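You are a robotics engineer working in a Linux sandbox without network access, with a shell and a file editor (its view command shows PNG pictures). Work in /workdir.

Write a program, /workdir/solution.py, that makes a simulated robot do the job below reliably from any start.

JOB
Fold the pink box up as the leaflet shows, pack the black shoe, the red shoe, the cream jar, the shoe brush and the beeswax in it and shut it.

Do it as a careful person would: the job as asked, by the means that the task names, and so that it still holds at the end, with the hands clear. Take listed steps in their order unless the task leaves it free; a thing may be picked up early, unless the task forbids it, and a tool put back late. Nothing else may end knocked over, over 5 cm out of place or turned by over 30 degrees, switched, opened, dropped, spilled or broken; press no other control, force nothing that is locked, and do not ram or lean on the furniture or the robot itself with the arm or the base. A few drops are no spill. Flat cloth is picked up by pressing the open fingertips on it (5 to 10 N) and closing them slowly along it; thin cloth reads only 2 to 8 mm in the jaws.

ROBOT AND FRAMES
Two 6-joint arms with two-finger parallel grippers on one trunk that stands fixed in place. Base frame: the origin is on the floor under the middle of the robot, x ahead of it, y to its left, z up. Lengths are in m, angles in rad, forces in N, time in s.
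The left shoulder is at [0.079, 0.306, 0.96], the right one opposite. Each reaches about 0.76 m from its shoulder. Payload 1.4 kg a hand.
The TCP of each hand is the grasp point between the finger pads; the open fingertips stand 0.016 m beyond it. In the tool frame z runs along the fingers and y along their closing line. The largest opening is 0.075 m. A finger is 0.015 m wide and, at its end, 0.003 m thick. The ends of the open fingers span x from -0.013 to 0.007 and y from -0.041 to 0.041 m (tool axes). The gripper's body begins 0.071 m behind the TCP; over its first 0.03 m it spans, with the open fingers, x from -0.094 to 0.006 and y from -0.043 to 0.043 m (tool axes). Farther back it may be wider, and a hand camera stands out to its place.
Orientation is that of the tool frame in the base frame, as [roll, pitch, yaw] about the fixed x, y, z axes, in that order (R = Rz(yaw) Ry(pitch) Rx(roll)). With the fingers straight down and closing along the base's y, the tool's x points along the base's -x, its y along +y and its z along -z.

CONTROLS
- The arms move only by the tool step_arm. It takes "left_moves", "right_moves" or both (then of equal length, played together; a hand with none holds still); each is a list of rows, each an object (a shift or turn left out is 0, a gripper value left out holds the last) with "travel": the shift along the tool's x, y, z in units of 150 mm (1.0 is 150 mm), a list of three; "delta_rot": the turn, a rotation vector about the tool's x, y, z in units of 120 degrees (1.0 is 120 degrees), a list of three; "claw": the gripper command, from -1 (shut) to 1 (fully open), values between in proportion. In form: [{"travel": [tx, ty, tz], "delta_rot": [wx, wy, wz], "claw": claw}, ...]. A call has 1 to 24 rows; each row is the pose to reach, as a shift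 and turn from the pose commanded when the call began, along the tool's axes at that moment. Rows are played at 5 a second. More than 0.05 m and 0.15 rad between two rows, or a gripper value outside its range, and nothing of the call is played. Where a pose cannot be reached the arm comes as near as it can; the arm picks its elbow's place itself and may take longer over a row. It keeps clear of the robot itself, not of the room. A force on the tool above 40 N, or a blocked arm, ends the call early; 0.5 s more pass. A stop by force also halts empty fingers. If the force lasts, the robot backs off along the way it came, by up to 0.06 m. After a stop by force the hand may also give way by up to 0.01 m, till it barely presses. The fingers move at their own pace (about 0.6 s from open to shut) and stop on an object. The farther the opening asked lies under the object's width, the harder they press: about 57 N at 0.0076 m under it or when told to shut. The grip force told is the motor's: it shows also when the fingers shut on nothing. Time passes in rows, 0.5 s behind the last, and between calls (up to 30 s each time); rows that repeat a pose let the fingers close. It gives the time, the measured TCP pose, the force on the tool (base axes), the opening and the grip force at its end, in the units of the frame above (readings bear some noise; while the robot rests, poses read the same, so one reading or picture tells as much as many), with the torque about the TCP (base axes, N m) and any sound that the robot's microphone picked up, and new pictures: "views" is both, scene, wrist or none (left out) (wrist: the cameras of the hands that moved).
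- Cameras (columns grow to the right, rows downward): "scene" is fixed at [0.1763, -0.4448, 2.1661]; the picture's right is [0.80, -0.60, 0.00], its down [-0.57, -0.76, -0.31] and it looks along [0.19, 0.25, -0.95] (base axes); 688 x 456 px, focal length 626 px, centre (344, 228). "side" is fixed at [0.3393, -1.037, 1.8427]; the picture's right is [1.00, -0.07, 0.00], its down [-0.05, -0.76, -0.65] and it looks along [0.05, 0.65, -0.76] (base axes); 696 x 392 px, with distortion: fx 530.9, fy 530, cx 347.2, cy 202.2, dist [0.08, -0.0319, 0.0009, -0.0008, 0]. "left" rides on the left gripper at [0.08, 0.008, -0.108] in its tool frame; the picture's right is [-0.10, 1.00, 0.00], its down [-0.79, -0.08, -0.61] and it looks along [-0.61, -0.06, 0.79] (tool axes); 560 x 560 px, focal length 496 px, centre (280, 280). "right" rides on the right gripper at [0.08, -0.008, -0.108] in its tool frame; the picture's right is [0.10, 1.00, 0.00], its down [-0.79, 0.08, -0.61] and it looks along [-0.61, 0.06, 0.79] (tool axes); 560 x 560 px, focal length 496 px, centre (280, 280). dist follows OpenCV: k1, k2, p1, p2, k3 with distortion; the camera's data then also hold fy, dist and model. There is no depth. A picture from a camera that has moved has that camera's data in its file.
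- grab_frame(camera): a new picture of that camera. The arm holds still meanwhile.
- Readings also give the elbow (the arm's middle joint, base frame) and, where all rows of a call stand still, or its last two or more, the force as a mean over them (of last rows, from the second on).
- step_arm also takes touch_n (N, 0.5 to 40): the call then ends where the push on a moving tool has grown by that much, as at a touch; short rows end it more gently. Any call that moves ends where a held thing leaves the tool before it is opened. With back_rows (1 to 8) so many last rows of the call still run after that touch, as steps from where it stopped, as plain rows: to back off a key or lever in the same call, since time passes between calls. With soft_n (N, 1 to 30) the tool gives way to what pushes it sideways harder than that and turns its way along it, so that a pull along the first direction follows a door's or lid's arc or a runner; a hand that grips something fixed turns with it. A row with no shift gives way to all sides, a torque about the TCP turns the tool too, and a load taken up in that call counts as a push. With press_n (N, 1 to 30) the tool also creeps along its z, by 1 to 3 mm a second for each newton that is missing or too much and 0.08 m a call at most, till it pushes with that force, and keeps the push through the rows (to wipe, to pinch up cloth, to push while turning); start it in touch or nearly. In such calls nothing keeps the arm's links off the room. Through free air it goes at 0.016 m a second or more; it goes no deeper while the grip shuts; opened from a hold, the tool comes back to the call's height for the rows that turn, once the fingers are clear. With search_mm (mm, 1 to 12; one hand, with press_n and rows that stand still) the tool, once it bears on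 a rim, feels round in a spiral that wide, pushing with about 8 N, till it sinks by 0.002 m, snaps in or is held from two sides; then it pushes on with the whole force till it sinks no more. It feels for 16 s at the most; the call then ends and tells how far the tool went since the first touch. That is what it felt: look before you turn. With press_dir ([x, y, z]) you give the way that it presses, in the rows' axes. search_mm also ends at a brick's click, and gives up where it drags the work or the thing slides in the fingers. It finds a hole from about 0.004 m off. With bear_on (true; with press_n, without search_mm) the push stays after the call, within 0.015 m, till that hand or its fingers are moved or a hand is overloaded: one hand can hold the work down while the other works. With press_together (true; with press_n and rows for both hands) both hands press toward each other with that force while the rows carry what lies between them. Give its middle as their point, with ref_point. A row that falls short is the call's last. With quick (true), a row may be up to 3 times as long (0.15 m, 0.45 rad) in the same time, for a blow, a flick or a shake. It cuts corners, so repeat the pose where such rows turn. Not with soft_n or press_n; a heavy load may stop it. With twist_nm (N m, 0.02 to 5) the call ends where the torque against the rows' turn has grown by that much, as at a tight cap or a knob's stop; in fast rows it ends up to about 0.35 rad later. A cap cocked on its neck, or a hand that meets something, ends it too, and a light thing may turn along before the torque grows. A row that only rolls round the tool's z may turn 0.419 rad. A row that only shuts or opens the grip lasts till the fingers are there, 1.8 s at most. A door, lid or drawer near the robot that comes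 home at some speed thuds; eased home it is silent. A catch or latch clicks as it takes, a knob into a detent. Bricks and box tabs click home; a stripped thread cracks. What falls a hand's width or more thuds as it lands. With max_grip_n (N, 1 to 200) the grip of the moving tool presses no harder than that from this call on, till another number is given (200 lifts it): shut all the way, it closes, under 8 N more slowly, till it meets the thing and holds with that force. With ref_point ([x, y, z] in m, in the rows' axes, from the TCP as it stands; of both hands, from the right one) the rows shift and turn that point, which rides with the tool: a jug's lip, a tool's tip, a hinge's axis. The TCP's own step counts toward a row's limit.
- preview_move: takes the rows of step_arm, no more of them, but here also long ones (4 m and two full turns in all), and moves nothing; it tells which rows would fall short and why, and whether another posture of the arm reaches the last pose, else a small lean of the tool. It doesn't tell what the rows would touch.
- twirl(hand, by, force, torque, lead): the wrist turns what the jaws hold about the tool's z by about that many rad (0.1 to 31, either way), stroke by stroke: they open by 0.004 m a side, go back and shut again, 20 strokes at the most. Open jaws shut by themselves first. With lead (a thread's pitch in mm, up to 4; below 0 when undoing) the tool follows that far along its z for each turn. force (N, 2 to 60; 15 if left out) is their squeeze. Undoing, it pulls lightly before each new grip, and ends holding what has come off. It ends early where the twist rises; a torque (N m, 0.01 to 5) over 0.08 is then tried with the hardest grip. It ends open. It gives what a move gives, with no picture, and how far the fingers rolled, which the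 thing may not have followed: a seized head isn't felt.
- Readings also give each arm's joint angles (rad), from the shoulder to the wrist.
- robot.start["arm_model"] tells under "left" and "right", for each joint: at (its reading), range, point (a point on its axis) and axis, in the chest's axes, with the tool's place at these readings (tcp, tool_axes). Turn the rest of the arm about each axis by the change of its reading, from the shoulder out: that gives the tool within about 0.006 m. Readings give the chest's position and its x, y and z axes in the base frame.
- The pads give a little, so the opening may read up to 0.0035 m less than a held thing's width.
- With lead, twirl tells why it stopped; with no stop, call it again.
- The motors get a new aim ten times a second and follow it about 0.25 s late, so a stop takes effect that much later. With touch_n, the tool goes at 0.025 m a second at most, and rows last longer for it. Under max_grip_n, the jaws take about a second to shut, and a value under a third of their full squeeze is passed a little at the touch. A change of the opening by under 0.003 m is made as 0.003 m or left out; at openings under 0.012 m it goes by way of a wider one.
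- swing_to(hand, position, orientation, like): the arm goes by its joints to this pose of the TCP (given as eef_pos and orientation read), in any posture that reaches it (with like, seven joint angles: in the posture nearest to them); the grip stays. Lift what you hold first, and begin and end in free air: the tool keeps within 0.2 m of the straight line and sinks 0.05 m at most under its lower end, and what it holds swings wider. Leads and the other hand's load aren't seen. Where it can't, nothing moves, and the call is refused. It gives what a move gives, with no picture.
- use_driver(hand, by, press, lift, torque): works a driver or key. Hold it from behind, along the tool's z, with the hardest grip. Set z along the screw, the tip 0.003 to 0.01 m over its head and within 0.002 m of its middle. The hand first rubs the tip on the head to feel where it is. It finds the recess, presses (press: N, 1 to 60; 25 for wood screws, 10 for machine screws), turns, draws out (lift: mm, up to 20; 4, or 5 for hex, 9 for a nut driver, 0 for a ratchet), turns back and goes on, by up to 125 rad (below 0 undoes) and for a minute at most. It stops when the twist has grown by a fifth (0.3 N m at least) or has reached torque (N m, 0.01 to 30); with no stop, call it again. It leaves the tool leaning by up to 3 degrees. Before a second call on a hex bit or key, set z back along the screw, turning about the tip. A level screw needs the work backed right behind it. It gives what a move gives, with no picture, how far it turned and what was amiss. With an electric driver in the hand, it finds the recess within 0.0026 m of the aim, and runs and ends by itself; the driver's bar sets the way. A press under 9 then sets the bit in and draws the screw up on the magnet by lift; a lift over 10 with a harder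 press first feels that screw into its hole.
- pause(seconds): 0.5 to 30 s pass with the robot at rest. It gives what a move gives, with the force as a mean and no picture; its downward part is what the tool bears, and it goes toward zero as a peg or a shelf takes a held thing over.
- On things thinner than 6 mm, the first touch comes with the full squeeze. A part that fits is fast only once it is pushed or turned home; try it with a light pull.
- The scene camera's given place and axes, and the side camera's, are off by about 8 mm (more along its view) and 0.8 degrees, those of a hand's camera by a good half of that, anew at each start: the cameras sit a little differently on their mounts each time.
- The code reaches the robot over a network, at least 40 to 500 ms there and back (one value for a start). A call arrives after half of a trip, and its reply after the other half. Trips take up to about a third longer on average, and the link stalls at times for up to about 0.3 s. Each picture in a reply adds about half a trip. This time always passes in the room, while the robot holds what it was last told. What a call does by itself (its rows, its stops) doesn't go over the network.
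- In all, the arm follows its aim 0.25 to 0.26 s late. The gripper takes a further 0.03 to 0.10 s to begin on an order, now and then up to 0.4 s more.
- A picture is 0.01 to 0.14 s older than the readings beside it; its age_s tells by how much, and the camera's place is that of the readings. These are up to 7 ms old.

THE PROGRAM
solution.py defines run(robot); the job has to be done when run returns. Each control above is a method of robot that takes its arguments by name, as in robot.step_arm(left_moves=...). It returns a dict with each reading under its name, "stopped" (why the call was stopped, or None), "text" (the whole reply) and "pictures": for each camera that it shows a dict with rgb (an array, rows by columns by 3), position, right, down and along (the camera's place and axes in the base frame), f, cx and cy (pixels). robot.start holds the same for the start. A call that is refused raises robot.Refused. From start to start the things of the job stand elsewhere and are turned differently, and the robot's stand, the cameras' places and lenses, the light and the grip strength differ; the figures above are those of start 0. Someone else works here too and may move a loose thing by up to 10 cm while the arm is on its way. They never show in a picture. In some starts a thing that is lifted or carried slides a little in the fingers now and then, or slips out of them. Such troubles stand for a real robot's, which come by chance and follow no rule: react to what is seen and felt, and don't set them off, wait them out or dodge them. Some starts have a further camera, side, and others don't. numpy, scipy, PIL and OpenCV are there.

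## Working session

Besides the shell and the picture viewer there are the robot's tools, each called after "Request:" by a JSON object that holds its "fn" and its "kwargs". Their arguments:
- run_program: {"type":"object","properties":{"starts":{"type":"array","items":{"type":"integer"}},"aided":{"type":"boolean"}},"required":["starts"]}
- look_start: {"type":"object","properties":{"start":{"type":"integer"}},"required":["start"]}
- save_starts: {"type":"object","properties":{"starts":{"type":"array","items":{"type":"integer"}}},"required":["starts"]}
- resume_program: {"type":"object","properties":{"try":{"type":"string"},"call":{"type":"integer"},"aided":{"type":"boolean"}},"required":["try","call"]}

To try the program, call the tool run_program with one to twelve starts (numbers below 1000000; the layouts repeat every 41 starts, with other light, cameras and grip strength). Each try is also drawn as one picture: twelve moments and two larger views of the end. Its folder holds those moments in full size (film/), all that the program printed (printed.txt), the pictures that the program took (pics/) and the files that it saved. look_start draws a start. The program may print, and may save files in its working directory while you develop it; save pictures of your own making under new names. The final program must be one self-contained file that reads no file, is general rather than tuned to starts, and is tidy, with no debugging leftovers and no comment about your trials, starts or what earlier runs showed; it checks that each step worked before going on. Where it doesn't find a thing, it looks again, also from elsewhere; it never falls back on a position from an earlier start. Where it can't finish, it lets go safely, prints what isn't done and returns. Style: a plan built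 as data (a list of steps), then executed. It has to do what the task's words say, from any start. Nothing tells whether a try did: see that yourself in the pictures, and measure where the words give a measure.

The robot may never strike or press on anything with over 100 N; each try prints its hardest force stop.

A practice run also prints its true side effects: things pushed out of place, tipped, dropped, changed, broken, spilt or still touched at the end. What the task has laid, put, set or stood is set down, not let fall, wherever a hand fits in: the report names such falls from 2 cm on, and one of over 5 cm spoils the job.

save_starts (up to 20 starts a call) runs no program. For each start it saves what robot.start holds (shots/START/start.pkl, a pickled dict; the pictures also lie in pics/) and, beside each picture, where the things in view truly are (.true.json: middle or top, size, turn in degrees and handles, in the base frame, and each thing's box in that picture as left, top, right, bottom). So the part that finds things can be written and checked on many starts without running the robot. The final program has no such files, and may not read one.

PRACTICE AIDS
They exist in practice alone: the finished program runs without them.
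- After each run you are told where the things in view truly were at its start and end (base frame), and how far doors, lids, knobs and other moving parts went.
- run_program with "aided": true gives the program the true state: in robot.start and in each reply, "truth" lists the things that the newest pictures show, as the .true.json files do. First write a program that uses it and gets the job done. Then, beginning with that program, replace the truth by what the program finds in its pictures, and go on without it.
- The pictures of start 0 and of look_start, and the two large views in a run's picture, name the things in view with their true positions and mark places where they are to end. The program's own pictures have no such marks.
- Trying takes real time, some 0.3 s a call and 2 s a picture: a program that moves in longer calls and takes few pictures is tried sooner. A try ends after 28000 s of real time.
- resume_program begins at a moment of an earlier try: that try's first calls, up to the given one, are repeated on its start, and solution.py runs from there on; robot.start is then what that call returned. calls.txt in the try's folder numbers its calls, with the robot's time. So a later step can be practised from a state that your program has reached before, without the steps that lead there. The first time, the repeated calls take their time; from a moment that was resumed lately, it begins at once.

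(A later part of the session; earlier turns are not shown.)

```bash
cd /workdir && python3 lf.py 104 106 107 108 | cut -c1-150; grep -n -A45 "STAGE 9" runs/109_start205/log.txt | cut -c1-190 | head -90
```

```text
104_start0 felt 26.4 r44 seen 25.0 F 65 true 25.0 BW 91 F 67 ['0.85'] check ['left'] True [1.1 0.2]
104_start13 felt 22.3 r48 seen 21.0 F 68 true 21.0 BW 91 F 67 ['0.94'] check ['right'] True [0.9 0.6]
104_start21 felt 24.6 r44 seen 22.0 F 68 true 22.0 BW 91 F 67 ['0.81'] check ['left'] True [1.2 0.2]
104_start22 felt 23.3 r44 seen 23.0 F 72 true 23.0 BW 91 F 67 ['0.87'] check ['left'] True [0.7 0. ]
104_start3 felt 24.9 r44 seen 23.0 F 68 true 23.0 BW 91 F 68 ['0.88'] check ['right'] True [1.3 0.1]
104_start4 felt 22.5 r43 seen 21.0 F 68 true 20.0 BW 91 F 68 ['0.91'] check ['left'] True [0. 0.]
104_start7 felt 29.1 r51 seen 29.0 F 67 true 45.0 BW 91 F 68 ['0.00', '0.26'] check ['left'] False [0. 0.]
106_start104 felt 25.1 r42 seen 23.0 F 68 true 22.0 BW 91 F 68 ['0.87'] check ['left'] True [2.7 0.3]
106_start109 felt 25.0 r45 seen 23.0 F 67 true 22.0 BW 91 F 68 ['0.91'] check ['right'] True [1.1 0.4]
106_start116 felt 24.1 r43 seen 22.0 F 67 true 22.0 BW 91 F 67 ['0.98'] check ['right'] True [0.8 0.1]
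106_start120 felt 24.4 r43 seen 23.0 F 74 true 22.0 BW 91 F 67 ['0.94'] check ['left'] True [0.4 0. ]
106_start83 felt 23.1 r44 seen 22.0 F 72 true 21.0 BW 91 F 66 ['0.91'] check ['left'] True [2.7 0.3]
106_start85 felt 22.6 r45 seen 22.0 F 71 true 21.0 BW 91 F 67 ['0.91'] check ['left'] True [0.4 0.2]
106_start97 felt 23.5 r44 seen 22.0 F 72 true 21.0 BW 91 F 67 ['0.79'] check ['right'] True [0.2 0.1]
107_start125 felt 23.2 r43 seen 22.0 F 67 true 22.0 BW 91 F 68 ['0.84'] check ['left'] True [0.3 0.1]
107_start127 felt 18.5 r47 seen 15.0 F 68 true 14.0 BW 91 F 67 ['0.80'] check ['left'] True [1.7 0.4]
107_start129 felt 23.7 r43 seen 21.0 F 70 true 21.0 BW 91 F 66 ['0.87'] check ['right'] True [0.3 0.3]
107_start130 felt 24.7 r43 seen 23.0 F 68 true 22.0 BW 91 F 67 ['0.87'] check ['left'] True [0.6 0.2]
107_start131 felt 24.3 r44 seen 23.0 F 69 true 22.0 BW 91 F 67 ['0.92'] check ['right'] True [0.3 0.1]
107_start133 felt 20.6 r43 seen 19.0 F 68 true 18.0 BW 91 F 68 ['0.97'] check ['left'] True [1.5 0.4]
107_start136 felt 24.7 r43 seen 23.0 F 69 true 22.0 BW 91 F 68 ['0.94'] check ['left'] True [2.3 0.1]
107_start144 felt 23.9 r45 seen 24.0 F 70 true 23.0 BW 91 F 68 ['0.35', '0.40'] check ['left'] False [0. 0.]
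108_start127 felt 20.5 r41 seen 19.0 F 70 true 19.0 BW 91 F 66 ['0.93'] check ['left'] True [1.6 0.3]
108_start128 felt 24.4 r44 seen 24.0 F 72 true 23.0 BW 91 F 68 ['0.84'] check ['left'] True [0.7 0.2]
108_start132 felt 23.0 r44 seen 22.0 F 68 true 21.0 BW 91 F 68 ['0.91'] check ['right'] True [1.1 0. ]
108_start135 felt 22.4 r45 seen 21.0 F 76 true 20.0 BW 91 F 68 ['0.91'] check ['right'] True [1. 0.]
108_start137 felt 24.9 r42 seen 22.0 F 71 true 21.0 BW 91 F 67 ['1.00'] check ['left'] True [0.7 0. ]
108_start139 felt 25.6 r42 seen 23.0 F 68 true 22.0 BW 91 F 68 ['0.82'] check ['right'] True [0.6 0. ]
108_start140 felt 23.8 r44 seen 24.0 F 67 true 24.0 BW 91 F 68 ['0.97'] check ['left'] True [1.1 0.5]
108_start142 felt 23.3 r43 seen 21.0 F 69 true 21.0 BW 91 F 66 ['0.87'] check ['left'] True [0.3 0.1]
108_start185 felt 24.0 r47 seen 22.0 F 71 true 21.0 BW 91 F 69 ['0.88'] check ['left'] True [1.6 0. ]
108_start201 felt 24.5 r45 seen 23.0 F 71 true 23.0 BW 91 F 67 ['0.82'] check ['right'] True [1.2 0.5]
432:== STAGE 9 shut the lid
433-CHECKPOINT 0858 call 858 t1676 cpu80
434-== station [ 430.  -150.   142.5] 0.42
435-== leg [431.3 -18.9  58.6] [ 430.1 -142.3  137.6] 17 of 18 right
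436-    see 861 right 1.00
437-  check ['right'] True [5.1 0.1]
438-  866 hold miss [ 0.3  0.8 -2.3] P [-0.4  0.2  0.8] g8.5/56 SL90 SR89 FL90 FR90 BL89 FW90 WT78 IW103 BW31
439-    see 872 scene 0.66
440-    see 872 scene 0.66
441-  survey [ 428.7 -141.4  137.4] SL94 SR92 FL94 FR93 BL95 BR91 FW90 WT80 IW100 BW25 LID13 WL94 WR95 FLAP71 | 426 -145 z741 yaw137 t0 WL87 WR87 FLAP68 missing [] cre[3 5] bee[5 5] red[2 0]
442-== leg [ 428.7 -141.4  137.4] [ 430.  -150.   142.5] 3 of 3 right
443-    see 876 right 0.93
444-  check ['right'] True [2.5 0. ]
445-  880 hold miss [ 0.3 -1.1 -1.4] P [0.1 0.1 0.3] g8.7/57 SL90 FL90 FR90 BL88 FW90 WT77 IW104 BW32 WL87
446-    see 886 scene 0.64
447-    see 886 scene 0.64
448-  survey [ 427.5 -150.4  142. ] SL94 SR92 FL94 FR93 BL95 BR91 FW90 WT80 IW100 BW26 LID13 WL94 WR95 FLAP71 | 425 -154 z741 yaw142 t0 BW32 WL87 WR87 FLAP68 missing [] cre[3 5] bee[4 5] red
449-== DO lid score 18 at [ 427.5 -150.4  142. ] Sweep r{} FrontPinch l{} Sweep r{} Sweep r{} Shoehorn l{sense-1, along0, pitch-30}
450-    see 892 left 0.83
451-  check ['left', 'right'] True [1.4 0.3]
452-  895 hold miss [3.1 0.6 1. ] P [-0.1 -0.3 -0.2] g8.7/57 SR89 FR90 BR90 FW90 WT76 IW104 WL87 FLAP68
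453-    see 897 right 0.19
454-    see 899 left 0.67
455-  check ['right', 'left'] True [0.6 0.3]
456-  905 hooked miss [ 0.4  0.3 -1.7] P [ 0.2  0.4 -4.4] g50.0/0 SR89 FR90 FW90 WT76 IW104 BW91 LID8 WR87 FLAP67
457-  909 36 miss [-2.2 -1.8 -1.2] P [-0.3 -0.4 -2. ] g50.0/0 BR90 FW90 WT76 IW102 BW91 LID53 WL87 WR87 FLAP67
458-  910 29 miss [-4.7 -2.7 -3.9] P [ 1.   1.3 -4.8] g50.0/0 BL90 BR90 FW90 WT76 IW102 BW91 LID54 WR87 FLAP67
459-    see 914 left 0.00
460-    see 914 left 0.18
461-  lid felt (np.float64(28.275418161737655), np.float64(47.419458740887094)) mis 1.5 SL94 SR92 FL94 FR93 BL94 BR91 FW90 WT80 IW100 BW90 LID62 WL94 WR95 FLAP71 433 -146 z741 yaw142 t0
462-  915 ('A', 24, '3.4 3.5') miss [-2.5  0.5  0.7] P [ 1.4  1.4 -5.3] g50.0/0 FR90 BL90 BR90 FW90 WT76 IW102 BW91 LID55 FLAP67
463-  915    B tip [53.8 50.1] P [0.1 0.3 0. ] g60.0/0 FR90 BL90 BR90 FW90 WT76 IW102 BW91 LID55 FLAP67
464-  916 ('A', 24, '2.2 5.0') miss [-2.6  0.9 -0.2] P [ 1.   0.9 -5.7] g50.0/0 FR90 BL90 BR90 FW90 WT76 IW102 BW91 LID56 FLAP67
465-  916    B tip [53.4 49.9] P [0.2 0.4 0.1] g60.0/0 FR90 BL90 BR90 FW90 WT76 IW102 BW91 LID56 FLAP67
466-  917 ('A', 24, '2.2 6.0') miss [-2.7  0.9 -0.4] P [ 1.3  1.3 -6.6] g50.0/0 FR90 BL90 BR90 FW90 WT76 IW102 BW91 LID56 FLAP67
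467-  917    B tip [53.4 49.8] P [0.2 0.5 0.2] g60.0/0 FR90 BL90 BR90 FW90 WT76 IW102 BW91 LID56 FLAP67
468-  918 ('A', 24, '1.9 7.0') miss [-2.8  1.3 -0.6] P [ 1.3  1.4 -7.3] g50.0/0 FR90 BL90 BR90 FW90 WT76 IW102 BW91 LID57 FLAP67
469-  918    B tip [53.3 49.8] P [0.2 0.5 0.2] g60.0/0 FR90 BL90 BR90 FW90 WT76 IW102 BW91 LID57 FLAP67
470-  919 ('A', 24, '0.7 7.8') miss [-2.7  1.7 -1.4] P [ 0.9  1.1 -7.1] g50.0/0 FR90 BL90 BR90 FW90 WT76 IW102 BW91 LID58 FLAP67
471-  919    B tip [53.3 49.7] P [0.2 0.5 0.2] g60.0/0 FR90 BL90 BR90 FW90 WT76 IW102 BW91 LID58 FLAP67
472-  920 ('A', 24, '-0.8 8.5') miss [-2.4  2.5 -2. ] P [ 0.3  0.7 -6.6] g50.0/0 FL90 FR90 BR90 FW90 WT76 IW102 BW91 LID60 FLAP70
473-  920    B tip [ 7.3 54.9] P [-0.6  0.1  0.1] g59.8/0 FL90 FR90 BR90 FW90 WT76 IW102 BW91 LID60 FLAP70
474-  921 ('A', 24, '-0.1 10.0') miss [-2.5  2.3 -2. ] P [ 0.8  1.3 -8.4] g50.0/0 FL90 FR90 BR90 FW90 WT76 IW102 BW91 LID59 FLAP82
475-  921    B tip [ 1.6 52.4] P [-2.8  0.4  0.2] g59.7/0 FL90 FR90 BR90 FW90 WT76 IW102 BW91 LID59 FLAP82
476-  922 ('A', 23, '1.1 10.6') miss [-2.7  2.1 -1.4] P [ 1.2  1.8 -9.7] g50.0/0 FL90 FR90 BR90 FW90 WT76 IW102 BW91 LID59 FLAP100
477-  922    B tip [-7.7 49. ] P [-3.1  1.2  1. ] g59.7/0 FL90 FR90 BR90 FW90 WT76 IW102 BW91 LID59 FLAP100
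```

```bash
cd /workdir && cat > /tmp/e1.py <<'EOF'
from ed import *
# ---- finer outline of a grip
sub('g_fold.py', "*self.through(self.taken, self.peak, 4),", "*self.through(self.taken, self.peak, 7),")
sub('g_fold.py', "for share in (0, 0, 0, 1 / 3, 2 / 3, 1)] + [rest]", "for share in (0, 0, *np.linspace(0, 1, 7))] + [rest]")
sub('g_fold.py', "for stage in stages[2:6]])", "for stage in stages[2:9:2]])")
# ---- side stroke
sub('g_fold.py', '''    WIDTH, YIELD, FIRM, LEAN, GAP = 41.1, 5.7, 11.0, 4.0, 74.0

''', '''    WIDTH, YIELD, FIRM, LEAN, GAP = 41.1, 5.7, 11.0, 4.0, 74.0

    def __init__(self, frame, sense, pitch):
        super().__init__(frame, sense, pitch)
        self.cost = np.interp(pitch, (-10, 0, 10, 20), (8, 6.5, 1.5, 0.5))       # the fingertip's corner holds the edge best

''')
# ---- latch
between('g_fold.py', "    for grip in (15, 13, 16, 14, 18, 12):", "        with contextlib.suppress(Stuck):", "    for grip in (15, 13, 21, 14, 23, 13, 25, 14, 23, 12, 27, 14, 25, 16):\n")
sub('g_fold.py', "                arm.move(*[roll.astride(0, 5, 22)] * 4, step=4)\n", "                arm.move(*[roll.astride(0, 5, max(22, grip + 3))] * 4, step=4)\n")
sub('g_fold.py', "    TOP, TOP_WIDTH = 41.1, 6.6\n", "    TOP = 41.1\n")
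sub('g_fold.py', "self.sense, self.ahead, self.play = name, spot, pitch, sense, ahead, play", "self.sense, self.play = name, spot, pitch, sense, play")
sub('k_run.py', "12.5, 4.0, 8  ", "12.5, 4.0, 12 ")

# ---- rake
between('h_pack.py', "class Drag(Hold):", "class Space:", '''class Rake(Way):
    """Half-open fingers go down behind a thing, given as points, and draw it along x."""

    HEIGHT, PULL = 10.0, 65.0

    def __init__(self, points, lean):
        x, _, z = points[abs(points[:, 1]) < 26].T
        behind = (x - (z - self.HEIGHT) * sin(lean) / cos(lean)).min() - 12 - FINGER_END / cos(lean)
        self.frame, self.cost = shift(behind, 0, self.HEIGHT), lean / 15
        self.turn = rz(180) @ ry(-lean) @ DOWN @ shift(z=-TIP)

    def at(self, height, pull=0.0):
        return Pose(self.frame @ shift(pull, 0, height) @ self.turn, 26.0)

    def outline(self):
        return [self.at(HOVER), self.at(40), self.at(0), self.at(0, self.PULL + 12), self.at(HOVER, self.PULL)]

    def draw(self, name):
        self.arm.move(self.at(0), step=8)
        show("behind", self)
        expect(self.miss()[2] < 8, f"the fingers came down on the {name}")
        self.arm.move(self.at(0, self.PULL + 12), step=8)
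        show("raked", self)
        self.arm.move(self.at(4, self.PULL), self.at(HOVER, self.PULL), step=12)


class Drag(Hold):
    """Shut fingertips press on a thing that they cannot get behind, and draw it along x."""

    PULL = 55.0

    def __init__(self, roll, lean):
        super().__init__((6, 0), roll, lean, (2, 0, -3), 0.0)
        self.cost += 10

    def drawn(self, height, share=0.0):
        return self.at(height, share).moved(shift(*(self.PULL + 5) * self.frame[:3, 0]))

    def outline(self):
        return [self.at(HOVER), self.at(35), self.at(5), self.drawn(5), self.drawn(HOVER)]

    def draw(self, name):
        for height in range(THINGS[name][2] - 3, 0, -4):
            self.arm.move(self.at(height), step=6)
            show(("drag", height), self)
            if self.arm.push()[2] < -2:
                break
        self.arm.move(self.at(height, 1), self.drawn(height, 1), step=6)
        show("drawn", self)
        self.arm.move(self.drawn(height), self.drawn(HOVER), step=12)


def ways_out(cell, name):
    """The way to draw a thing toward the table's middle, if it is hard to take where it lies. Shoes are hard to hold askew."""
    if name not in cell.things or cell.drawn.count(name) > 2:
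        return []
    hope = Transfers(cell, name, np.r_[cell.fixtures, cell.loose_points(name)]).hope
    to_rake, to_drag = (HOPELESS, HOPELESS) if name in cell.put_aside else (16, 9) if name.endswith("shoe") else (10, HOPELESS)
    (x, y, _), points, obstacles = place_of(cell.things[name]), apply(cell.things[name], thing_points(name)), cell.obstacles(name)
    standing, blank = cKDTree(obstacles[obstacles[:, 2] > TABLE + 8]), Space(cell, []).floor
    options = [(-np.inf, [])]
    for turn in range(-60, 61, 20) if hope < to_rake else ():
        frame = box_at(x, y, bearing(380 - x, -y / 3) + turn)
        here = apply(inverse(frame), points)
        drags = [Drag(roll, lean) for roll in range(0, 360, 30) for lean in range(-45, 46, 15) if hope < to_drag and not turn]
        for ways, stages in (([Rake(here, lean) for lean in range(0, 61, 15)], [here] * 3 + [NOTHING] * 2), (drags, NOTHING)):
            drawn = points + ways[0].PULL * frame[:3, 0] if ways else points
            if ways and standing.query(drawn)[0].min() > 8:
                cost = abs(turn) / 10 + 5 * (blank.query(drawn[:, :2])[0].min() < 8)
                options += [(room - way.cost - cost, [way.given(arm, frame)])
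                            for arm in cell.arms.values() for way, room, _ in Ways(ways, stages).open_to(arm, frame, obstacles)]
    return max(options, key=lambda option: option[0])[1]


def draw_out(cell, name, way):
    cell.drawn.append(name)
    print("== draw", name, type(way).__name__, way.arm.hand, "c%.0f" % way.cost, place_of(cell.things[name]), place_of(way.frame)[2])  #D
    park(cell, OTHER[way.arm.hand])
    high, low = way.outline()[:2]
    travel(way.arm, high)
    way.arm.move(low)
    way.arm.settle(1.5)
    way.draw(name)
    cell.things[name] = shift(*0.9 * way.PULL * way.frame[:3, 0]) @ cell.things[name]


def unhem(cell, name):
    for way in ways_out(cell, name):
        draw_out(cell, name, way)
        survey(cell)


''')
sub('k_run.py', '''        drags = ways_out(cell, self.name) if without_box.hope < HOPELESS else []
        if drags:
            return lambda box, least: (EASY, drags)
''', '')
sub('k_run.py', '''            return lambda box, least: (least, [])
''', '''            return lambda box, least: (least, [])
        drags = ways_out(cell, self.name)
        if drags:
            return lambda box, least: (EASY, drags)
''')
sub('k_run.py', "if isinstance(ways[0], Drag) else", "if len(ways) == 1 else")
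between('k_run.py', "class Unhem:", "def setbacks_at", '''class Unhem:
    """A step that gets a thing out of an awkward place while the flat blank leaves room for that."""

    def __init__(self, name):
        self.name = name

    def done(self, cell):
        return not ways_out(cell, self.name)

    def perform(self, cell):
        unhem(cell, self.name)


''')
sub('c_arm.py', "self.put_aside, self.drawn, self.in_reach = set(), [], set()", "self.put_aside, self.drawn = set(), []")

# ---- places aside
sub('e_start.py', '''def park(cell, *hands, back=0):
    """Take hands out of the way and out of the scene camera's view."""
    for hand in hands or HANDS:
        arm, place = cell.arms[hand], (200 - 140 * back, (560 + 40 * back) * SIDE[hand], 990)
        if length(arm.goal.tool[:3, 3] - place) > 30 or arm.goal.gap < OPEN - 3:
            travel(arm, Pose(shift(*place) @ upright(hand, place), OPEN))
''', '''def parked(hand, back=0):
    place = 200 - 140 * back, (560 + 40 * back) * SIDE[hand], 990
    return shift(*place) @ upright(hand, place)


def park(cell, *hands, back=0):
    """Take hands out of the way and out of the scene camera's view."""
    for hand in hands or HANDS:
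        arm, tool = cell.arms[hand], parked(hand, back)
        if length((arm.goal.tool - tool)[:3, 3]) > 30 or arm.goal.gap < OPEN - 3:
            travel(arm, Pose(tool, OPEN))


def in_plain_view(cell, points):
    """Whether the scene camera sees points, well inside its picture and past the parked arms."""
    view = View("scene", cell.robot.start["pictures"]["scene"])
    arms = np.concatenate([balls(links(hand, solve(hand, parked(hand))), OPEN) for hand in HANDS])
    pixels, hiding = (view.pixels(apply(inverse(cell.world.camera(view)), each)) for each in (points, arms))
    return (abs(pixels - view.centre) < view.centre - 14).all(-1) & (cKDTree(hiding).query(pixels)[0] > 30)
''')
sub('h_pack.py', '''    usable = (cell.inside_table(points).min(1) > 8) & (crowding < 25) & (space.floor.query(points[..., :2], distance_upper_bound=30)[0].min(1) > 24)
''', '''    costs += 12 * ~in_plain_view(cell, points).all(1) + np.maximum(70 - room_to(cell.fixtures, points), 0) / 3
    usable = (cell.inside_table(points).min(1) > 8) & (crowding < 25) & (room_to(space.floor.data, points[..., :2]) > 24)
''')
sub('h_pack.py', "np.maximum(45 - cKDTree(obstacles).query(points, distance_upper_bound=50)[0].min(1), 0)", "np.maximum(45 - room_to(obstacles, points), 0)")
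sub('a_geom.py', '''def grid(*axes):''', '''def room_to(obstacles, points, enough=70):
    """How far each set of points keeps from the obstacles."""
    return np.minimum(cKDTree(obstacles).query(points, distance_upper_bound=enough)[0].min(-1), enough)


def grid(*axes):''')
sub('e_start.py', "        if score > SURE[name] and cell.inside_table(pose[:2, 3]) > -5:", "        if score > SURE[name] and cell.inside_table(pose[:2, 3]) > -5 and room_to(cell.fixtures[:, :2], pose[None, :2, 3]) > 10:")
between('e_start.py', "    if surroundings:\n        cell.near_edge", "    take_stock(cell)", '''    if surroundings:
        cell.near_edge, cell.left_edge = see_table(view, world)
        leaflet, match = see_leaflet(view, world)
        expect(match > 0.6, "the leaflet cannot be made out")
        cell.fixtures = apply(leaflet, LEAFLET)
    missing = [name for name in THINGS if name not in cell.packed and not find_thing(cell, view, name)]
    unknown = [name for name in missing if name not in cell.things]
    if unknown:
        park(cell, back=1)
        wider = cell.look("scene")
        unknown = [name for name in unknown if not find_thing(cell, wider, name)]
    if unknown and all(arm.calibrated for arm in cell.arms.values()):
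        look_round(cell, unknown)
    if surroundings:
        cell.fixtures = np.r_[cell.fixtures, see_bystanders(view, world, cell.obstacles())]
''')

# ---- lid
sub('j_shut.py', '''def see_lid(cell, sweep, horn):''', '''def feel_front(horn):
    """How far the front wall stands out from where it is thought to be."""
    horn.arm.move(horn.tip(28, 57), horn.tip(28, 32, 0.1), step=12)
    horn.arm.settle()
    for x in range(20, -11, -3):
        horn.arm.move(horn.tip(x, 32, 0.1), step=4)
        show(("front", x), horn)
        if horn.push()[0] < -1.2:
            break
    return horn.place()[0] - horn.BACK - CARD / 2


def see_lid(cell, sweep, horn):''')
between('j_shut.py', "    if trial.see_box(view) < 0.7:", "def steer_flap_in", '''    seen = trial.see_box(view) > 0.7
    if not seen:
        trial = copy.deepcopy(world)
        trial.set_angle("back wall", 87, 2)
        trial.set_angle("lid", world.angle("lid") + 5, 6)
        trial.set_box(trial.box(trial.search_box(view, 32, 6, grain=4)), 6, 2)
        seen = trial.see_box(view, wider=(30, 20)) > 0.6
    if seen:
        world.state, world.covariance = trial.state, trial.covariance
    else:
        world.set_box(before @ shift(y=-feel_front(horn)), 3, 1)
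    for way in (sweep, horn):
        way.follow(before, world.box())
    if seen:
        slope = 180 - world.angle("back wall") - world.angle("lid")
        sweep.misfelt = np.clip(sweep.misfelt + sweep.feel_lid()[0] - slope, -1, 5)


''')
sub('j_shut.py', '''    def tip(self, x, z, push=0.0):
        return self.at(x + 2.7, z,''', '''    BACK = 2.7

    def tip(self, x, z, push=0.0):
        return self.at(x + self.BACK, z,''')
sub('j_shut.py', "(9, -14, 38, 3.2))\n\n    BACK", "(9, -14, 38, 3.2))\n    BACK")
sub('j_shut.py', "horn.tip(x - 2.7, z, 1.5)", "horn.tip(x - horn.BACK, z, 1.5)")
sub('j_shut.py', "            if steer_flap_in(cell, sweep, horn):", "            if steer_flap_in(cell, sweep, horn) or sweep.feel_lid()[0] < 12:")
EOF
python3 /tmp/e1.py && grep -n "ahead" src/*.py dev.py | cut -c1-120; V=1 python3 dryrun.py 25 | cut -c1-170 | head -30; for n in 23 9 21 37 39 3 0; do python3 dryrun.py $n & done; wait; grep -h "== draw" v/dry_{23,9,21,37,39,3,0}.txt
```

```text
src/g_fold.py:191:    With no pitch the tool points at the crease, else partly along it. To spare the wrist it may start
src/g_fold.py:195:    def __init__(self, name, stages, sense, pitch, ahead, spot, play):
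src/g_fold.py:198:        self.taken = {**self.start, name: self.start[name] + ahead}
src/g_fold.py:200:        self.frame, self.cost = np.eye(4), ahead / 15
src/g_fold.py:219:    grips = [Grip(name, (angles, peak, rest), sense, pitch, ahead, spot, play)
src/g_fold.py:220:             for sense in (1, -1) for pitch, spot in places for ahead in (0, 25, 50)]
dev.py:64:    def par(way): return type(way).__name__ + ' ' + way.arm.hand[0] + str({k: round(float(v)) for k, v in way.
== STAGE 0 calibrate the arms
near 287 left 305 box [ 500. -136.   19.] {'bla': [669, 199, -101], 'red': [520, 204, -39], 'cre': [429, -519, -52], 'sho': [520, -346, 17], 'bee': [353, -407, 138]}
== STAGE 1 bring the things within reach
== draw black shoe Drag left c13 [ 669.  199. -101.] -167.07297172688268
== STAGE 2 fold up the sides
== station [ 370.  -120.   -82.5] 2.17
== leg [ 500. -136.   19.] [ 370.  -120.   -82.5] 22 of 22 [(array([-133.,  175.]), 15), (array([105.,  88.]), 30)]
== DO left side score 21 at [ 370.  -120.   -82.5] SideStroke l{sense-1, along0, pitch20} Hold r{}
== DO right side score 18 at [ 370.  -120.   -82.5] SideStroke r{sense1, along0, pitch20} Hold l{}
== DO left side score 14 at [ 370.  -120.   -82.5] Clamp r{sense-1, along0, pitch0}
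== DO right side score 14 at [ 370.  -120.   -82.5] Clamp r{sense1, along0, pitch0}
== STAGE 3 fold the four ears in
== DO left back ear score 22 at [ 370.  -120.   -82.5] Grip l{pitch105, sense1} Hold r{}
== station [ 380.    0. -180.] 2.31
== leg [ 370.  -120.   -82.5] [ 380.    0. -180.] 21 of 21 left
== DO left front ear score 17 at [ 380.    0. -180.] Grip l{pitch-75, sense1} Hold r{}
== DO right front ear score 19 at [ 380.    0. -180.] Grip l{pitch75, sense1} Hold r{}
== DO right back ear score 19 at [ 380.    0. -180.] Grip r{pitch-90, sense-1} Hold l{}
== STAGE 4 fold the front wall up, over and into its slots
== DO front wall score 13 at [ 380.    0. -180.] Roll l{sense-1, along0, pitch0} Hold r{}
== STAGE 5 raise the back wall with the lid
== DO back wall score 22 at [ 380.    0. -180.] LidStroke r{sense1, along-60, pitch0} FrontPinch l{}
== STAGE 6 fold the lid's wings in
== station [430.   15.  127.5] 0.19
== leg [ 380.    0. -180.] [430.   15.  127.5] 12 of 12 left
== DO left wing score 13 at [430.   15.  127.5] Grip r{pitch-40, sense-1} FrontPinch l{}
== station [430.   5.  75.] 0.23
== leg [430.   15.  127.5] [430.   5.  75.] 12 of 12 left
== DO right wing score 13 at [430.   5.  75.] Grip l{pitch40, sense1} FrontPinch r{}
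== STAGE 7 fold the lid's flap in
21 The box is folded, packed and shut. | calls 480 cpu 72 legs 10 aside 2 setbacks 0 long 0 scores 17 22 14 14 22 22 19 16 13 22 14 13 16 22 17 18 15 15 18
9 The box is folded, packed and shut. | calls 553 cpu 80 legs 11 aside 6 setbacks 0 long 0 scores 20 22 14 14 22 22 19 16 13 22 13 13 19 18 13 22 18 15 18
39 The box is folded, packed and shut. | calls 450 cpu 85 legs 8 aside 5 setbacks 0 long 0 scores 19 22 14 14 22 22 19 16 13 22 13 13 19 22 17 18 12 16 15 18
0 The box is folded, packed and shut. | calls 467 cpu 87 legs 9 aside 5 setbacks 0 long 0 scores 20 17 14 14 18 16 19 19 13 20 13 13 19 20 22 15 12 17 15 17
37 The box is folded, packed and shut. | calls 493 cpu 89 legs 9 aside 3 setbacks 0 long 0 scores 19 22 14 14 22 22 19 16 18 22 13 13 19 18 19 15 15 13 18
23 The box is folded, packed and shut. | calls 483 cpu 93 legs 9 aside 13 setbacks 0 long 0 scores 20 17 14 14 18 16 19 20 13 19 13 13 19 20 22 12 12 17 12 15 13 16
3 The box is folded, packed and shut. | calls 472 cpu 94 legs 9 aside 11 setbacks 0 long 0 scores 22 14 12 14 22 13 21 18 16 22 13 13 16 20 22 13 12 14 12 15 18
== draw black shoe Drag left c11 [217. 212. 101.] -23.438556652245985
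== draw black shoe Rake left c0 [262.4 192.3 101. ] -88.59791509309602
== draw red shoe Drag left c12 [195. 190. 101.] -18.89824691526381
== draw red shoe Drag right c12 [190. 173.  96.] -16.88350402492507
== draw red shoe Rake right c3 [237.4 158.6  96. ] -80.33986875570065
== draw red shoe Rake left c2 [ 579.  262. -100.] 163.6947953320981
```

```bash
cd /workdir && cat > t_rake.py <<'EOF'
import sys; ns=[int(a) for a in sys.argv[1:]]; sys.argv=['x']
__name__='m'
exec(open('dryrun.py').read())
for n in ns:
    R.n=n; R.start=pickle.load(open(f'/workdir/shots/{n}/start.pkl','rb')); cell=Cell(R()); truth_world(cell,n)
    name='black shoe'
    (x, y, _), points, obstacles = place_of(cell.things[name]), apply(cell.things[name], thing_points(name)), cell.obstacles(name)
    _print(n, x, y, 'leaflet', cell.fixtures[:352].min(0), cell.fixtures[:352].max(0))
    for turn in range(-80,81,20):
        frame = box_at(x, y, bearing(380 - x, -y / 3) + turn); here = apply(inverse(frame), points)
        out=[]
        for lean in range(0,61,15):
            r=Rake(here,lean); P=stack(r.outline()); own=hand_clearance(P.tool[:3],P.gap[:3],here).min(); bot=hand_bottom(P.tool,P.gap).min()
            P=P.moved(frame); arm=cell.arms['left']
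            out.append('%d: own%.0f bot%.0f sl%.0f obs%.0f sw%.0f'%(lean,own,bot,arm.plan(P)[2].min(),hand_clearance(P.tool,P.gap,obstacles).min(),sweep(arm,P,obstacles)[0].min()))
        _print(turn,'free%.0f'%room_to(obstacles,points+65*frame[:3,0]),' | '.join(out))
EOF
python3 t_rake.py 25 23
```

```text
25 669.0 199.0 leaflet [ 722.3 -404.7  740. ] [933.7  36.2 991.9]
-80 free63 0: own12 bot66 sl-4 obs39 sw-4 | 15: own11 bot62 sl-4 obs55 sw-4 | 30: own10 bot55 sl-4 obs55 sw-4 | 45: own7 bot26 sl-4 obs55 sw-4 | 60: own-17 bot-15 sl-4 obs55 sw-4
-60 free40 0: own12 bot66 sl-4 obs56 sw-4 | 15: own11 bot62 sl-4 obs44 sw-4 | 30: own10 bot55 sl-4 obs37 sw-4 | 45: own8 bot26 sl-4 obs36 sw-4 | 60: own-5 bot-15 sl2 obs36 sw2
-40 free22 0: own12 bot66 sl-4 obs45 sw-4 | 15: own11 bot62 sl-4 obs43 sw-4 | 30: own10 bot55 sl-4 obs26 sw-4 | 45: own8 bot26 sl-4 obs17 sw-4 | 60: own6 bot-15 sl22 obs17 sw14
-20 free11 0: own12 bot66 sl-4 obs56 sw-4 | 15: own11 bot62 sl-4 obs54 sw-4 | 30: own10 bot55 sl-4 obs26 sw-4 | 45: own8 bot26 sl-4 obs-3 sw-6 | 60: own6 bot-15 sl30 obs-14 sw-17
0 free15 0: own11 bot66 sl-4 obs69 sw-4 | 15: own10 bot62 sl-4 obs58 sw-4 | 30: own9 bot55 sl-4 obs27 sw-4 | 45: own7 bot26 sl-4 obs0 sw-4 | 60: own4 bot-15 sl17 obs-16 sw-19
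20 free27 0: own11 bot66 sl-4 obs69 sw-4 | 15: own11 bot62 sl-4 obs58 sw-4 | 30: own8 bot55 sl-4 obs35 sw-4 | 45: own7 bot26 sl-4 obs18 sw-4 | 60: own-9 bot-15 sl-4 obs12 sw-4
40 free45 0: own12 bot66 sl-4 obs58 sw-4 | 15: own11 bot62 sl-4 obs51 sw-4 | 30: own10 bot55 sl-4 obs46 sw-4 | 45: own4 bot26 sl-4 obs38 sw-4 | 60: own-16 bot-15 sl-4 obs31 sw-4
60 free68 0: own12 bot66 sl-4 obs58 sw-4 | 15: own11 bot62 sl-4 obs46 sw-4 | 30: own10 bot55 sl-4 obs46 sw-4 | 45: own-2 bot26 sl-4 obs46 sw-4 | 60: own-14 bot-15 sl-4 obs46 sw-4
80 free70 0: own12 bot66 sl-4 obs58 sw-4 | 15: own11 bot62 sl-6 obs57 sw-6 | 30: own10 bot55 sl-15 obs57 sw-15 | 45: own0 bot26 sl-26 obs57 sw-26 | 60: own-14 bot-15 sl-43 obs57 sw-43
23 658.0 181.0 leaflet [ 691.  -353.1  740. ] [916.2  91.1 991.9]
-80 free70 0: own11 bot66 sl-4 obs-9 sw-12 | 15: own11 bot62 sl-4 obs11 sw-4 | 30: own10 bot55 sl-4 obs24 sw-4 | 45: own8 bot26 sl-4 obs32 sw-4 | 60: own5 bot-15 sl-4 obs24 sw-4
-60 free70 0: own12 bot66 sl-4 obs-3 sw-6 | 15: own11 bot62 sl-4 obs16 sw-4 | 30: own10 bot55 sl-4 obs26 sw-4 | 45: own8 bot26 sl-4 obs4 sw-4 | 60: own6 bot-15 sl22 obs1 sw-2
-40 free70 0: own11 bot66 sl-4 obs2 sw-4 | 15: own10 bot62 sl-4 obs11 sw-4 | 30: own9 bot55 sl-4 obs29 sw-4 | 45: own7 bot26 sl-4 obs14 sw-4 | 60: own5 bot-15 sl27 obs13 sw10
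-20 free70 0: own12 bot66 sl-4 obs25 sw-4 | 15: own11 bot62 sl-4 obs31 sw-4 | 30: own10 bot55 sl-4 obs34 sw-4 | 45: own7 bot26 sl-4 obs40 sw-4 | 60: own-8 bot-15 sl20 obs40 sw20
0 free70 0: own12 bot66 sl-4 obs76 sw-4 | 15: own11 bot62 sl-4 obs75 sw-4 | 30: own10 bot55 sl-4 obs75 sw-4 | 45: own4 bot26 sl-4 obs75 sw-4 | 60: own-16 bot-15 sl6 obs75 sw6
20 free70 0: own12 bot66 sl-4 obs75 sw-4 | 15: own11 bot62 sl-4 obs75 sw-4 | 30: own10 bot55 sl-4 obs71 sw-4 | 45: own-2 bot26 sl-4 obs71 sw-4 | 60: own-14 bot-15 sl-4 obs71 sw-4
40 free70 0: own12 bot66 sl-4 obs66 sw-4 | 15: own11 bot62 sl-4 obs59 sw-4 | 30: own10 bot55 sl-4 obs59 sw-4 | 45: own-0 bot26 sl-4 obs59 sw-4 | 60: own-13 bot-15 sl-4 obs56 sw-4
60 free53 0: own12 bot66 sl-4 obs65 sw-4 | 15: own11 bot62 sl-4 obs59 sw-4 | 30: own10 bot55 sl-4 obs51 sw-4 | 45: own6 bot26 sl-4 obs47 sw-4 | 60: own-17 bot-15 sl-4 obs40 sw-4
80 free37 0: own12 bot66 sl-4 obs60 sw-4 | 15: own11 bot62 sl-8 obs45 sw-8 | 30: own10 bot55 sl-17 obs34 sw-17 | 45: own8 bot26 sl-30 obs21 sw-30 | 60: own-6 bot-15 sl-48 obs8 sw-48
```

Request:
{"fn": "look_start", "kwargs": {"start": 25}}

```text
time: 0.0
left_eef_pos: [0.3006, 0.3937, 0.9789]
left_orientation: [3.131, -0.009, -3.142]
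left_ft_force: [0.2, -0.4, 0.1]
left_wrist_torque: [0.02, 0.04, 0.0]
left_finger_gap: 0.075
left_grasp_force: 0.0
left_joint angles: [-0.311, 0.108, 0.0, 1.717, 1.321, 1.583, -0.311]
left_elbow: [0.106, 0.3149, 1.222]
right_eef_pos: [0.3404, -0.2978, 0.9514]
right_orientation: [3.136, 0.003, -3.134]
right_ft_force: [0.2, 0.3, 0.4]
right_wrist_torque: [-0.02, 0.01, -0.03]
right_finger_gap: 0.075
right_grasp_force: 0.0
right_joint angles: [0.005, 0.201, 0.0, 1.716, 1.22, 1.566, -0.002]
right_elbow: [0.133, -0.3001, 1.2192]
chest position: [0.0001, -0.0001, 0.96]
chest axes: [[1.0, 0.0, 0.0], [0.0, 1.0, 0.0], [0.0, 0.0, 1.0]]
pictures: runs/110_start25/pics/000_scene.png, runs/110_start25/pics/000_right.png, runs/110_start25/pics/000_left.png, runs/110_start25/pics/000_side.png
```

View /workdir/runs/110_start25/pics/000_scene.png

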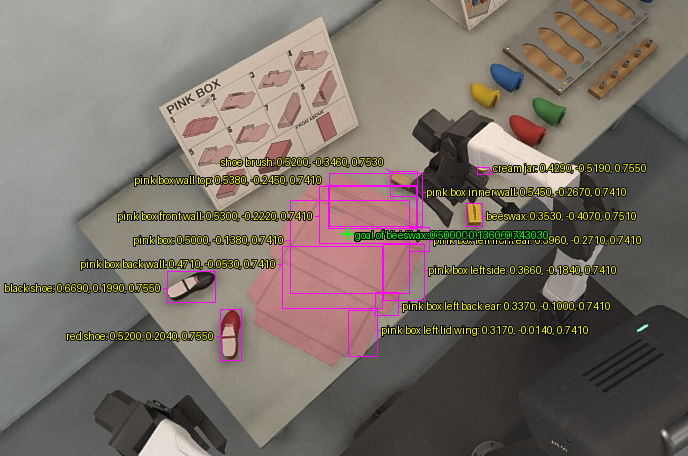

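```bash
cd /workdir && cat > t_reach.py <<'EOF'
import sys; sys.argv=['x']
__name__='m'
exec(open('dryrun.py').read())
for roll in (0,30,60,90,110):
    out=[]
    for lean in (30,40,45,50,55,60,65):
        rs=np.arange(500,800,2.)
        tools=shift(60+rs,300,750)@ry(-lean)@rz(roll)@DOWN@shift(z=-TIP)
        ok=slack(solve('left',tools))>5
        out.append('%d: r%s b%.0f'%(lean, rs[ok].max() if ok.any() else None, hand_bottom(tools[0],26.*(roll<45))-740))
    _print(roll,' | '.join(out))
EOF
python3 t_reach.py
```

```text
0 30: r616.0 b55 | 40: r658.0 b39 | 45: r676.0 b26 | 50: r694.0 b12 | 55: r710.0 b-1 | 60: r724.0 b-15 | 65: r736.0 b-28
30 30: r620.0 b46 | 40: r662.0 b37 | 45: r680.0 b28 | 50: r698.0 b14 | 55: r712.0 b1 | 60: r726.0 b-12 | 65: r738.0 b-25
60 30: r634.0 b46 | 40: r672.0 b37 | 45: r690.0 b33 | 50: r706.0 b28 | 55: r720.0 b20 | 60: r732.0 b12 | 65: r742.0 b1
90 30: r652.0 b46 | 40: r690.0 b37 | 45: r704.0 b33 | 50: r718.0 b26 | 55: r730.0 b18 | 60: r740.0 b10 | 65: r746.0 b2
110 30: r666.0 b31 | 40: r700.0 b18 | 45: r716.0 b11 | 50: r728.0 b3 | 55: r738.0 b-6 | 60: r746.0 b-15 | 65: r750.0 b-24
```

```bash
cd /workdir && cat > /tmp/e2.py <<'EOF'
from ed import *
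sub('h_pack.py', "HEIGHT, PULL = 10.0, 65.0", "HEIGHT, PULL = 13.0, 65.0")
sub('h_pack.py', ".min() - 12 - FINGER_END", ".min() - 10 - FINGER_END")
sub('h_pack.py', "self.at(0, self.PULL + 12), self.at(HOVER", "self.at(0, self.PULL + 10), self.at(HOVER")
sub('h_pack.py', "self.at(0, self.PULL + 12), step=8", "self.at(0, self.PULL + 10), step=8")
between('h_pack.py', "def ways_out(cell, name):", "def draw_out", '''def ways_out(cell, name):
    """The way to draw a thing toward the table's middle, if it is hard to take where it lies. Shoes are hard to hold askew."""
    def hope_at(place):
        return max(Transfers(cell, name, np.r_[cell.fixtures, cell.loose_points(name)], place).hope, -30)

    if name not in cell.things or cell.drawn.count(name) > 2:
        return []
    pose, obstacles, options = cell.things[name], cell.obstacles(name), [(-np.inf, [])]
    (x, y, _), points, hope = place_of(pose), apply(pose, thing_points(name)), hope_at(pose)
    to_rake, to_drag = (HOPELESS, HOPELESS) if name in cell.put_aside else (16, 9) if name.endswith("shoe") else (10, HOPELESS)
    for turn in range(-60, 61, 15) if hope < to_rake else ():
        frame = box_at(x, y, bearing(380 - x, -y / 3) + turn)
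        pull = shift(*PULL * frame[:3, 0])
        gain, here, there = min(hope_at(pull @ pose), 20) - hope, apply(inverse(frame), points), apply(pull, points)
        if room_to(obstacles[obstacles[:, 2] > TABLE + 8], there) < 8 or gain < (2 if hope > HOPELESS else 0):
            continue
        kinds = [Ways([Rake(here, lean) for lean in (0, 20, 35, 45, 52)], [here] * 3 + [NOTHING] * 2)]
        if hope < to_drag and not turn:
            kinds.append(Ways([Drag(roll, lean) for roll in range(0, 360, 30) for lean in range(-45, 46, 15)], NOTHING))
        gain -= abs(turn) / 20 + 5 * (Space(cell, []).room(there) < -6)
        options += [(gain + min(room, 12) - way.cost, [way.given(arm, frame)])
                    for kind in kinds for arm in cell.arms.values() for way, room, _ in kind.open_to(arm, frame, obstacles)]
    return max(options, key=lambda option: option[0])[1]


''')
sub('h_pack.py', "    HEIGHT, PULL = 13.0, 65.0", "    HEIGHT = 13.0")
sub('h_pack.py', '''    PULL = 55.0

''', '')
sub('h_pack.py', "(self.PULL + 5) * self.frame", "PULL * self.frame")
sub('h_pack.py', "self.PULL", "PULL", 0)
sub('h_pack.py', "0.9 * way.PULL * way", "0.9 * PULL * way")
sub('h_pack.py', "HOVER, HOPELESS = 80.0, -8.0", "HOVER, PULL, HOPELESS = 80.0, 60.0, -8.0")
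sub('h_pack.py', "self.cost += 10", "self.cost += 15")
sub('h_pack.py', '''    def __init__(self, cell, name, obstacles):
        for plain''', '''    def __init__(self, cell, name, obstacles, pose=None):
        pose = cell.things[name] if pose is None else pose
        for plain''')
sub('h_pack.py', "picks.open_to(arm, cell.things[name], obstacles", "picks.open_to(arm, pose, obstacles")
sub('h_pack.py', "pick.given(arm, cell.things[name]))", "pick.given(arm, pose))")
EOF
python3 /tmp/e2.py; cat > t_rake.py <<'EOF'
import sys; sys.argv=['x']
__name__='m'
exec(open('dryrun.py').read())
for n in range(41):
    R.n=n; R.start=pickle.load(open(f'/workdir/shots/{n}/start.pkl','rb')); cell=Cell(R()); truth_world(cell,n)
    for rep in range(3):
      for name in THINGS:
        h=lambda: Transfers(cell,name,np.r_[cell.fixtures, cell.loose_points(name)]).hope
        h0=h(); w=ways_out(cell,name)
        if w:
            w=w[0]; p=place_of(cell.things[name]); cell.drawn.append(name); cell.things[name]=shift(*.9*PULL*w.frame[:3,0])@cell.things[name]
            _print(n,name,p,'hope %.0f -> %.0f'%(h0,h()),type(w).__name__,w.arm.hand,'c%.1f'%w.cost,'dir %.0f'%place_of(w.frame)[2],flush=True)
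        elif h0<(16 if name.endswith('shoe') else 10) and rep==2: _print(n,name,place_of(cell.things[name]),'hope %.0f'%h0,'NO WAY')
EOF
time python3 t_rake.py
```

```text
0 red shoe [ 579.  262. -100.] hope 15 -> 22 Rake left c2.3 dir 159
0 shoe brush [ 709. -358.   14.] hope 8 NO WAY
1 red shoe [ 219.  231. -171.] hope 15 NO WAY
3 black shoe [668. 235. -74.] hope 10 NO WAY
9 black shoe [217. 212. 101.] hope 4 -> 12 Drag left c15.0 dir -23
9 black shoe [266.5 190.5 101. ] hope 12 -> 22 Rake left c0.0 dir -89
12 red shoe [235. 298. -81.] hope 13 NO WAY
18 cream jar [ 199. -373.   26.] hope 7 NO WAY
19 black shoe [421. 212.  98.] hope 14 -> 22 Rake left c0.0 dir -105
19 shoe brush [ 393. -477.  -14.] hope 9 NO WAY
21 red shoe [195. 190. 101.] hope -inf -> 18 Drag left c16.0 dir -19
23 black shoe [ 658.  181. -140.] hope 14 -> 18 Rake left c3.5 dir 162
25 black shoe [ 669.  199. -101.] hope 5 -> 9 Rake left c3.5 dir 148
25 black shoe [ 623.2  227.7 -101. ] hope 9 -> 14 Rake left c3.0 dir 137
25 red shoe [520. 204. -39.] hope 9 -> 20 Rake left c1.3 dir 146
25 black shoe [ 583.5  264.3 -101. ] hope 14 -> 22 Rake left c2.3 dir 143
25 red shoe [475.3 234.3 -39. ] hope 10 -> 22 Rake left c0.0 dir -96
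30 black shoe [363. 273.  14.] hope 16 NO WAY
31 red shoe [336. 310.  -1.] hope 14 NO WAY
33 red shoe [456. 328. -97.] hope 11 -> 22 Rake left c0.0 dir -110
36 black shoe [288. 218. 178.] hope 14 -> 22 Rake left c1.3 dir -98
37 red shoe [190. 173.  96.] hope -inf -> 17 Drag left c16.0 dir -17
38 shoe brush [ 690. -385.  -62.] hope 10 NO WAY
39 black shoe [ 340.  236. -168.] hope 12 -> 22 Rake left c0.0 dir -78
real	0m20.673s
user	0m19.246s
sys	0m1.584s
```

```bash
cd /workdir && cat > /tmp/e3.py <<'EOF'
from ed import *
sub('h_pack.py', '''        if room_to(obstacles[obstacles[:, 2] > TABLE + 8], there) < 8 or gain < (2 if hope > HOPELESS else 0):
            continue
''', '''        safe = cell.inside_table(there).min() > min(cell.inside_table(points).min(), 25)
        if not safe or room_to(obstacles[obstacles[:, 2] > TABLE + 8], there) < 8 or gain < (2 if hope > HOPELESS else 0):
            continue
''')
EOF
python3 /tmp/e3.py; time python3 t_rake.py
```

```text
0 red shoe [ 579.  262. -100.] hope 15 -> 20 Rake left c2.3 dir 174
0 shoe brush [ 709. -358.   14.] hope 8 NO WAY
1 red shoe [ 219.  231. -171.] hope 15 NO WAY
3 black shoe [668. 235. -74.] hope 10 NO WAY
9 black shoe [217. 212. 101.] hope 4 -> 12 Drag left c15.0 dir -23
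9 black shoe [266.5 190.5 101. ] hope 12 -> 22 Rake left c0.0 dir -89
12 red shoe [235. 298. -81.] hope 13 NO WAY
18 cream jar [ 199. -373.   26.] hope 7 NO WAY
19 black shoe [421. 212.  98.] hope 14 -> 22 Rake left c0.0 dir -105
19 shoe brush [ 393. -477.  -14.] hope 9 NO WAY
21 red shoe [195. 190. 101.] hope -inf -> 18 Drag left c16.0 dir -19
23 black shoe [ 658.  181. -140.] hope 14 -> 18 Rake left c3.5 dir 162
25 black shoe [ 669.  199. -101.] hope 5 NO WAY
30 black shoe [363. 273.  14.] hope 16 NO WAY
31 red shoe [336. 310.  -1.] hope 14 NO WAY
33 red shoe [456. 328. -97.] hope 11 -> 22 Rake left c0.0 dir -110
36 black shoe [288. 218. 178.] hope 14 -> 22 Rake left c1.3 dir -98
37 red shoe [190. 173.  96.] hope -inf -> 17 Drag left c16.0 dir -17
38 shoe brush [ 690. -385.  -62.] hope 10 NO WAY
39 black shoe [ 340.  236. -168.] hope 12 -> 22 Rake left c0.0 dir -78
real	0m18.768s
user	0m17.487s
sys	0m1.472s
```

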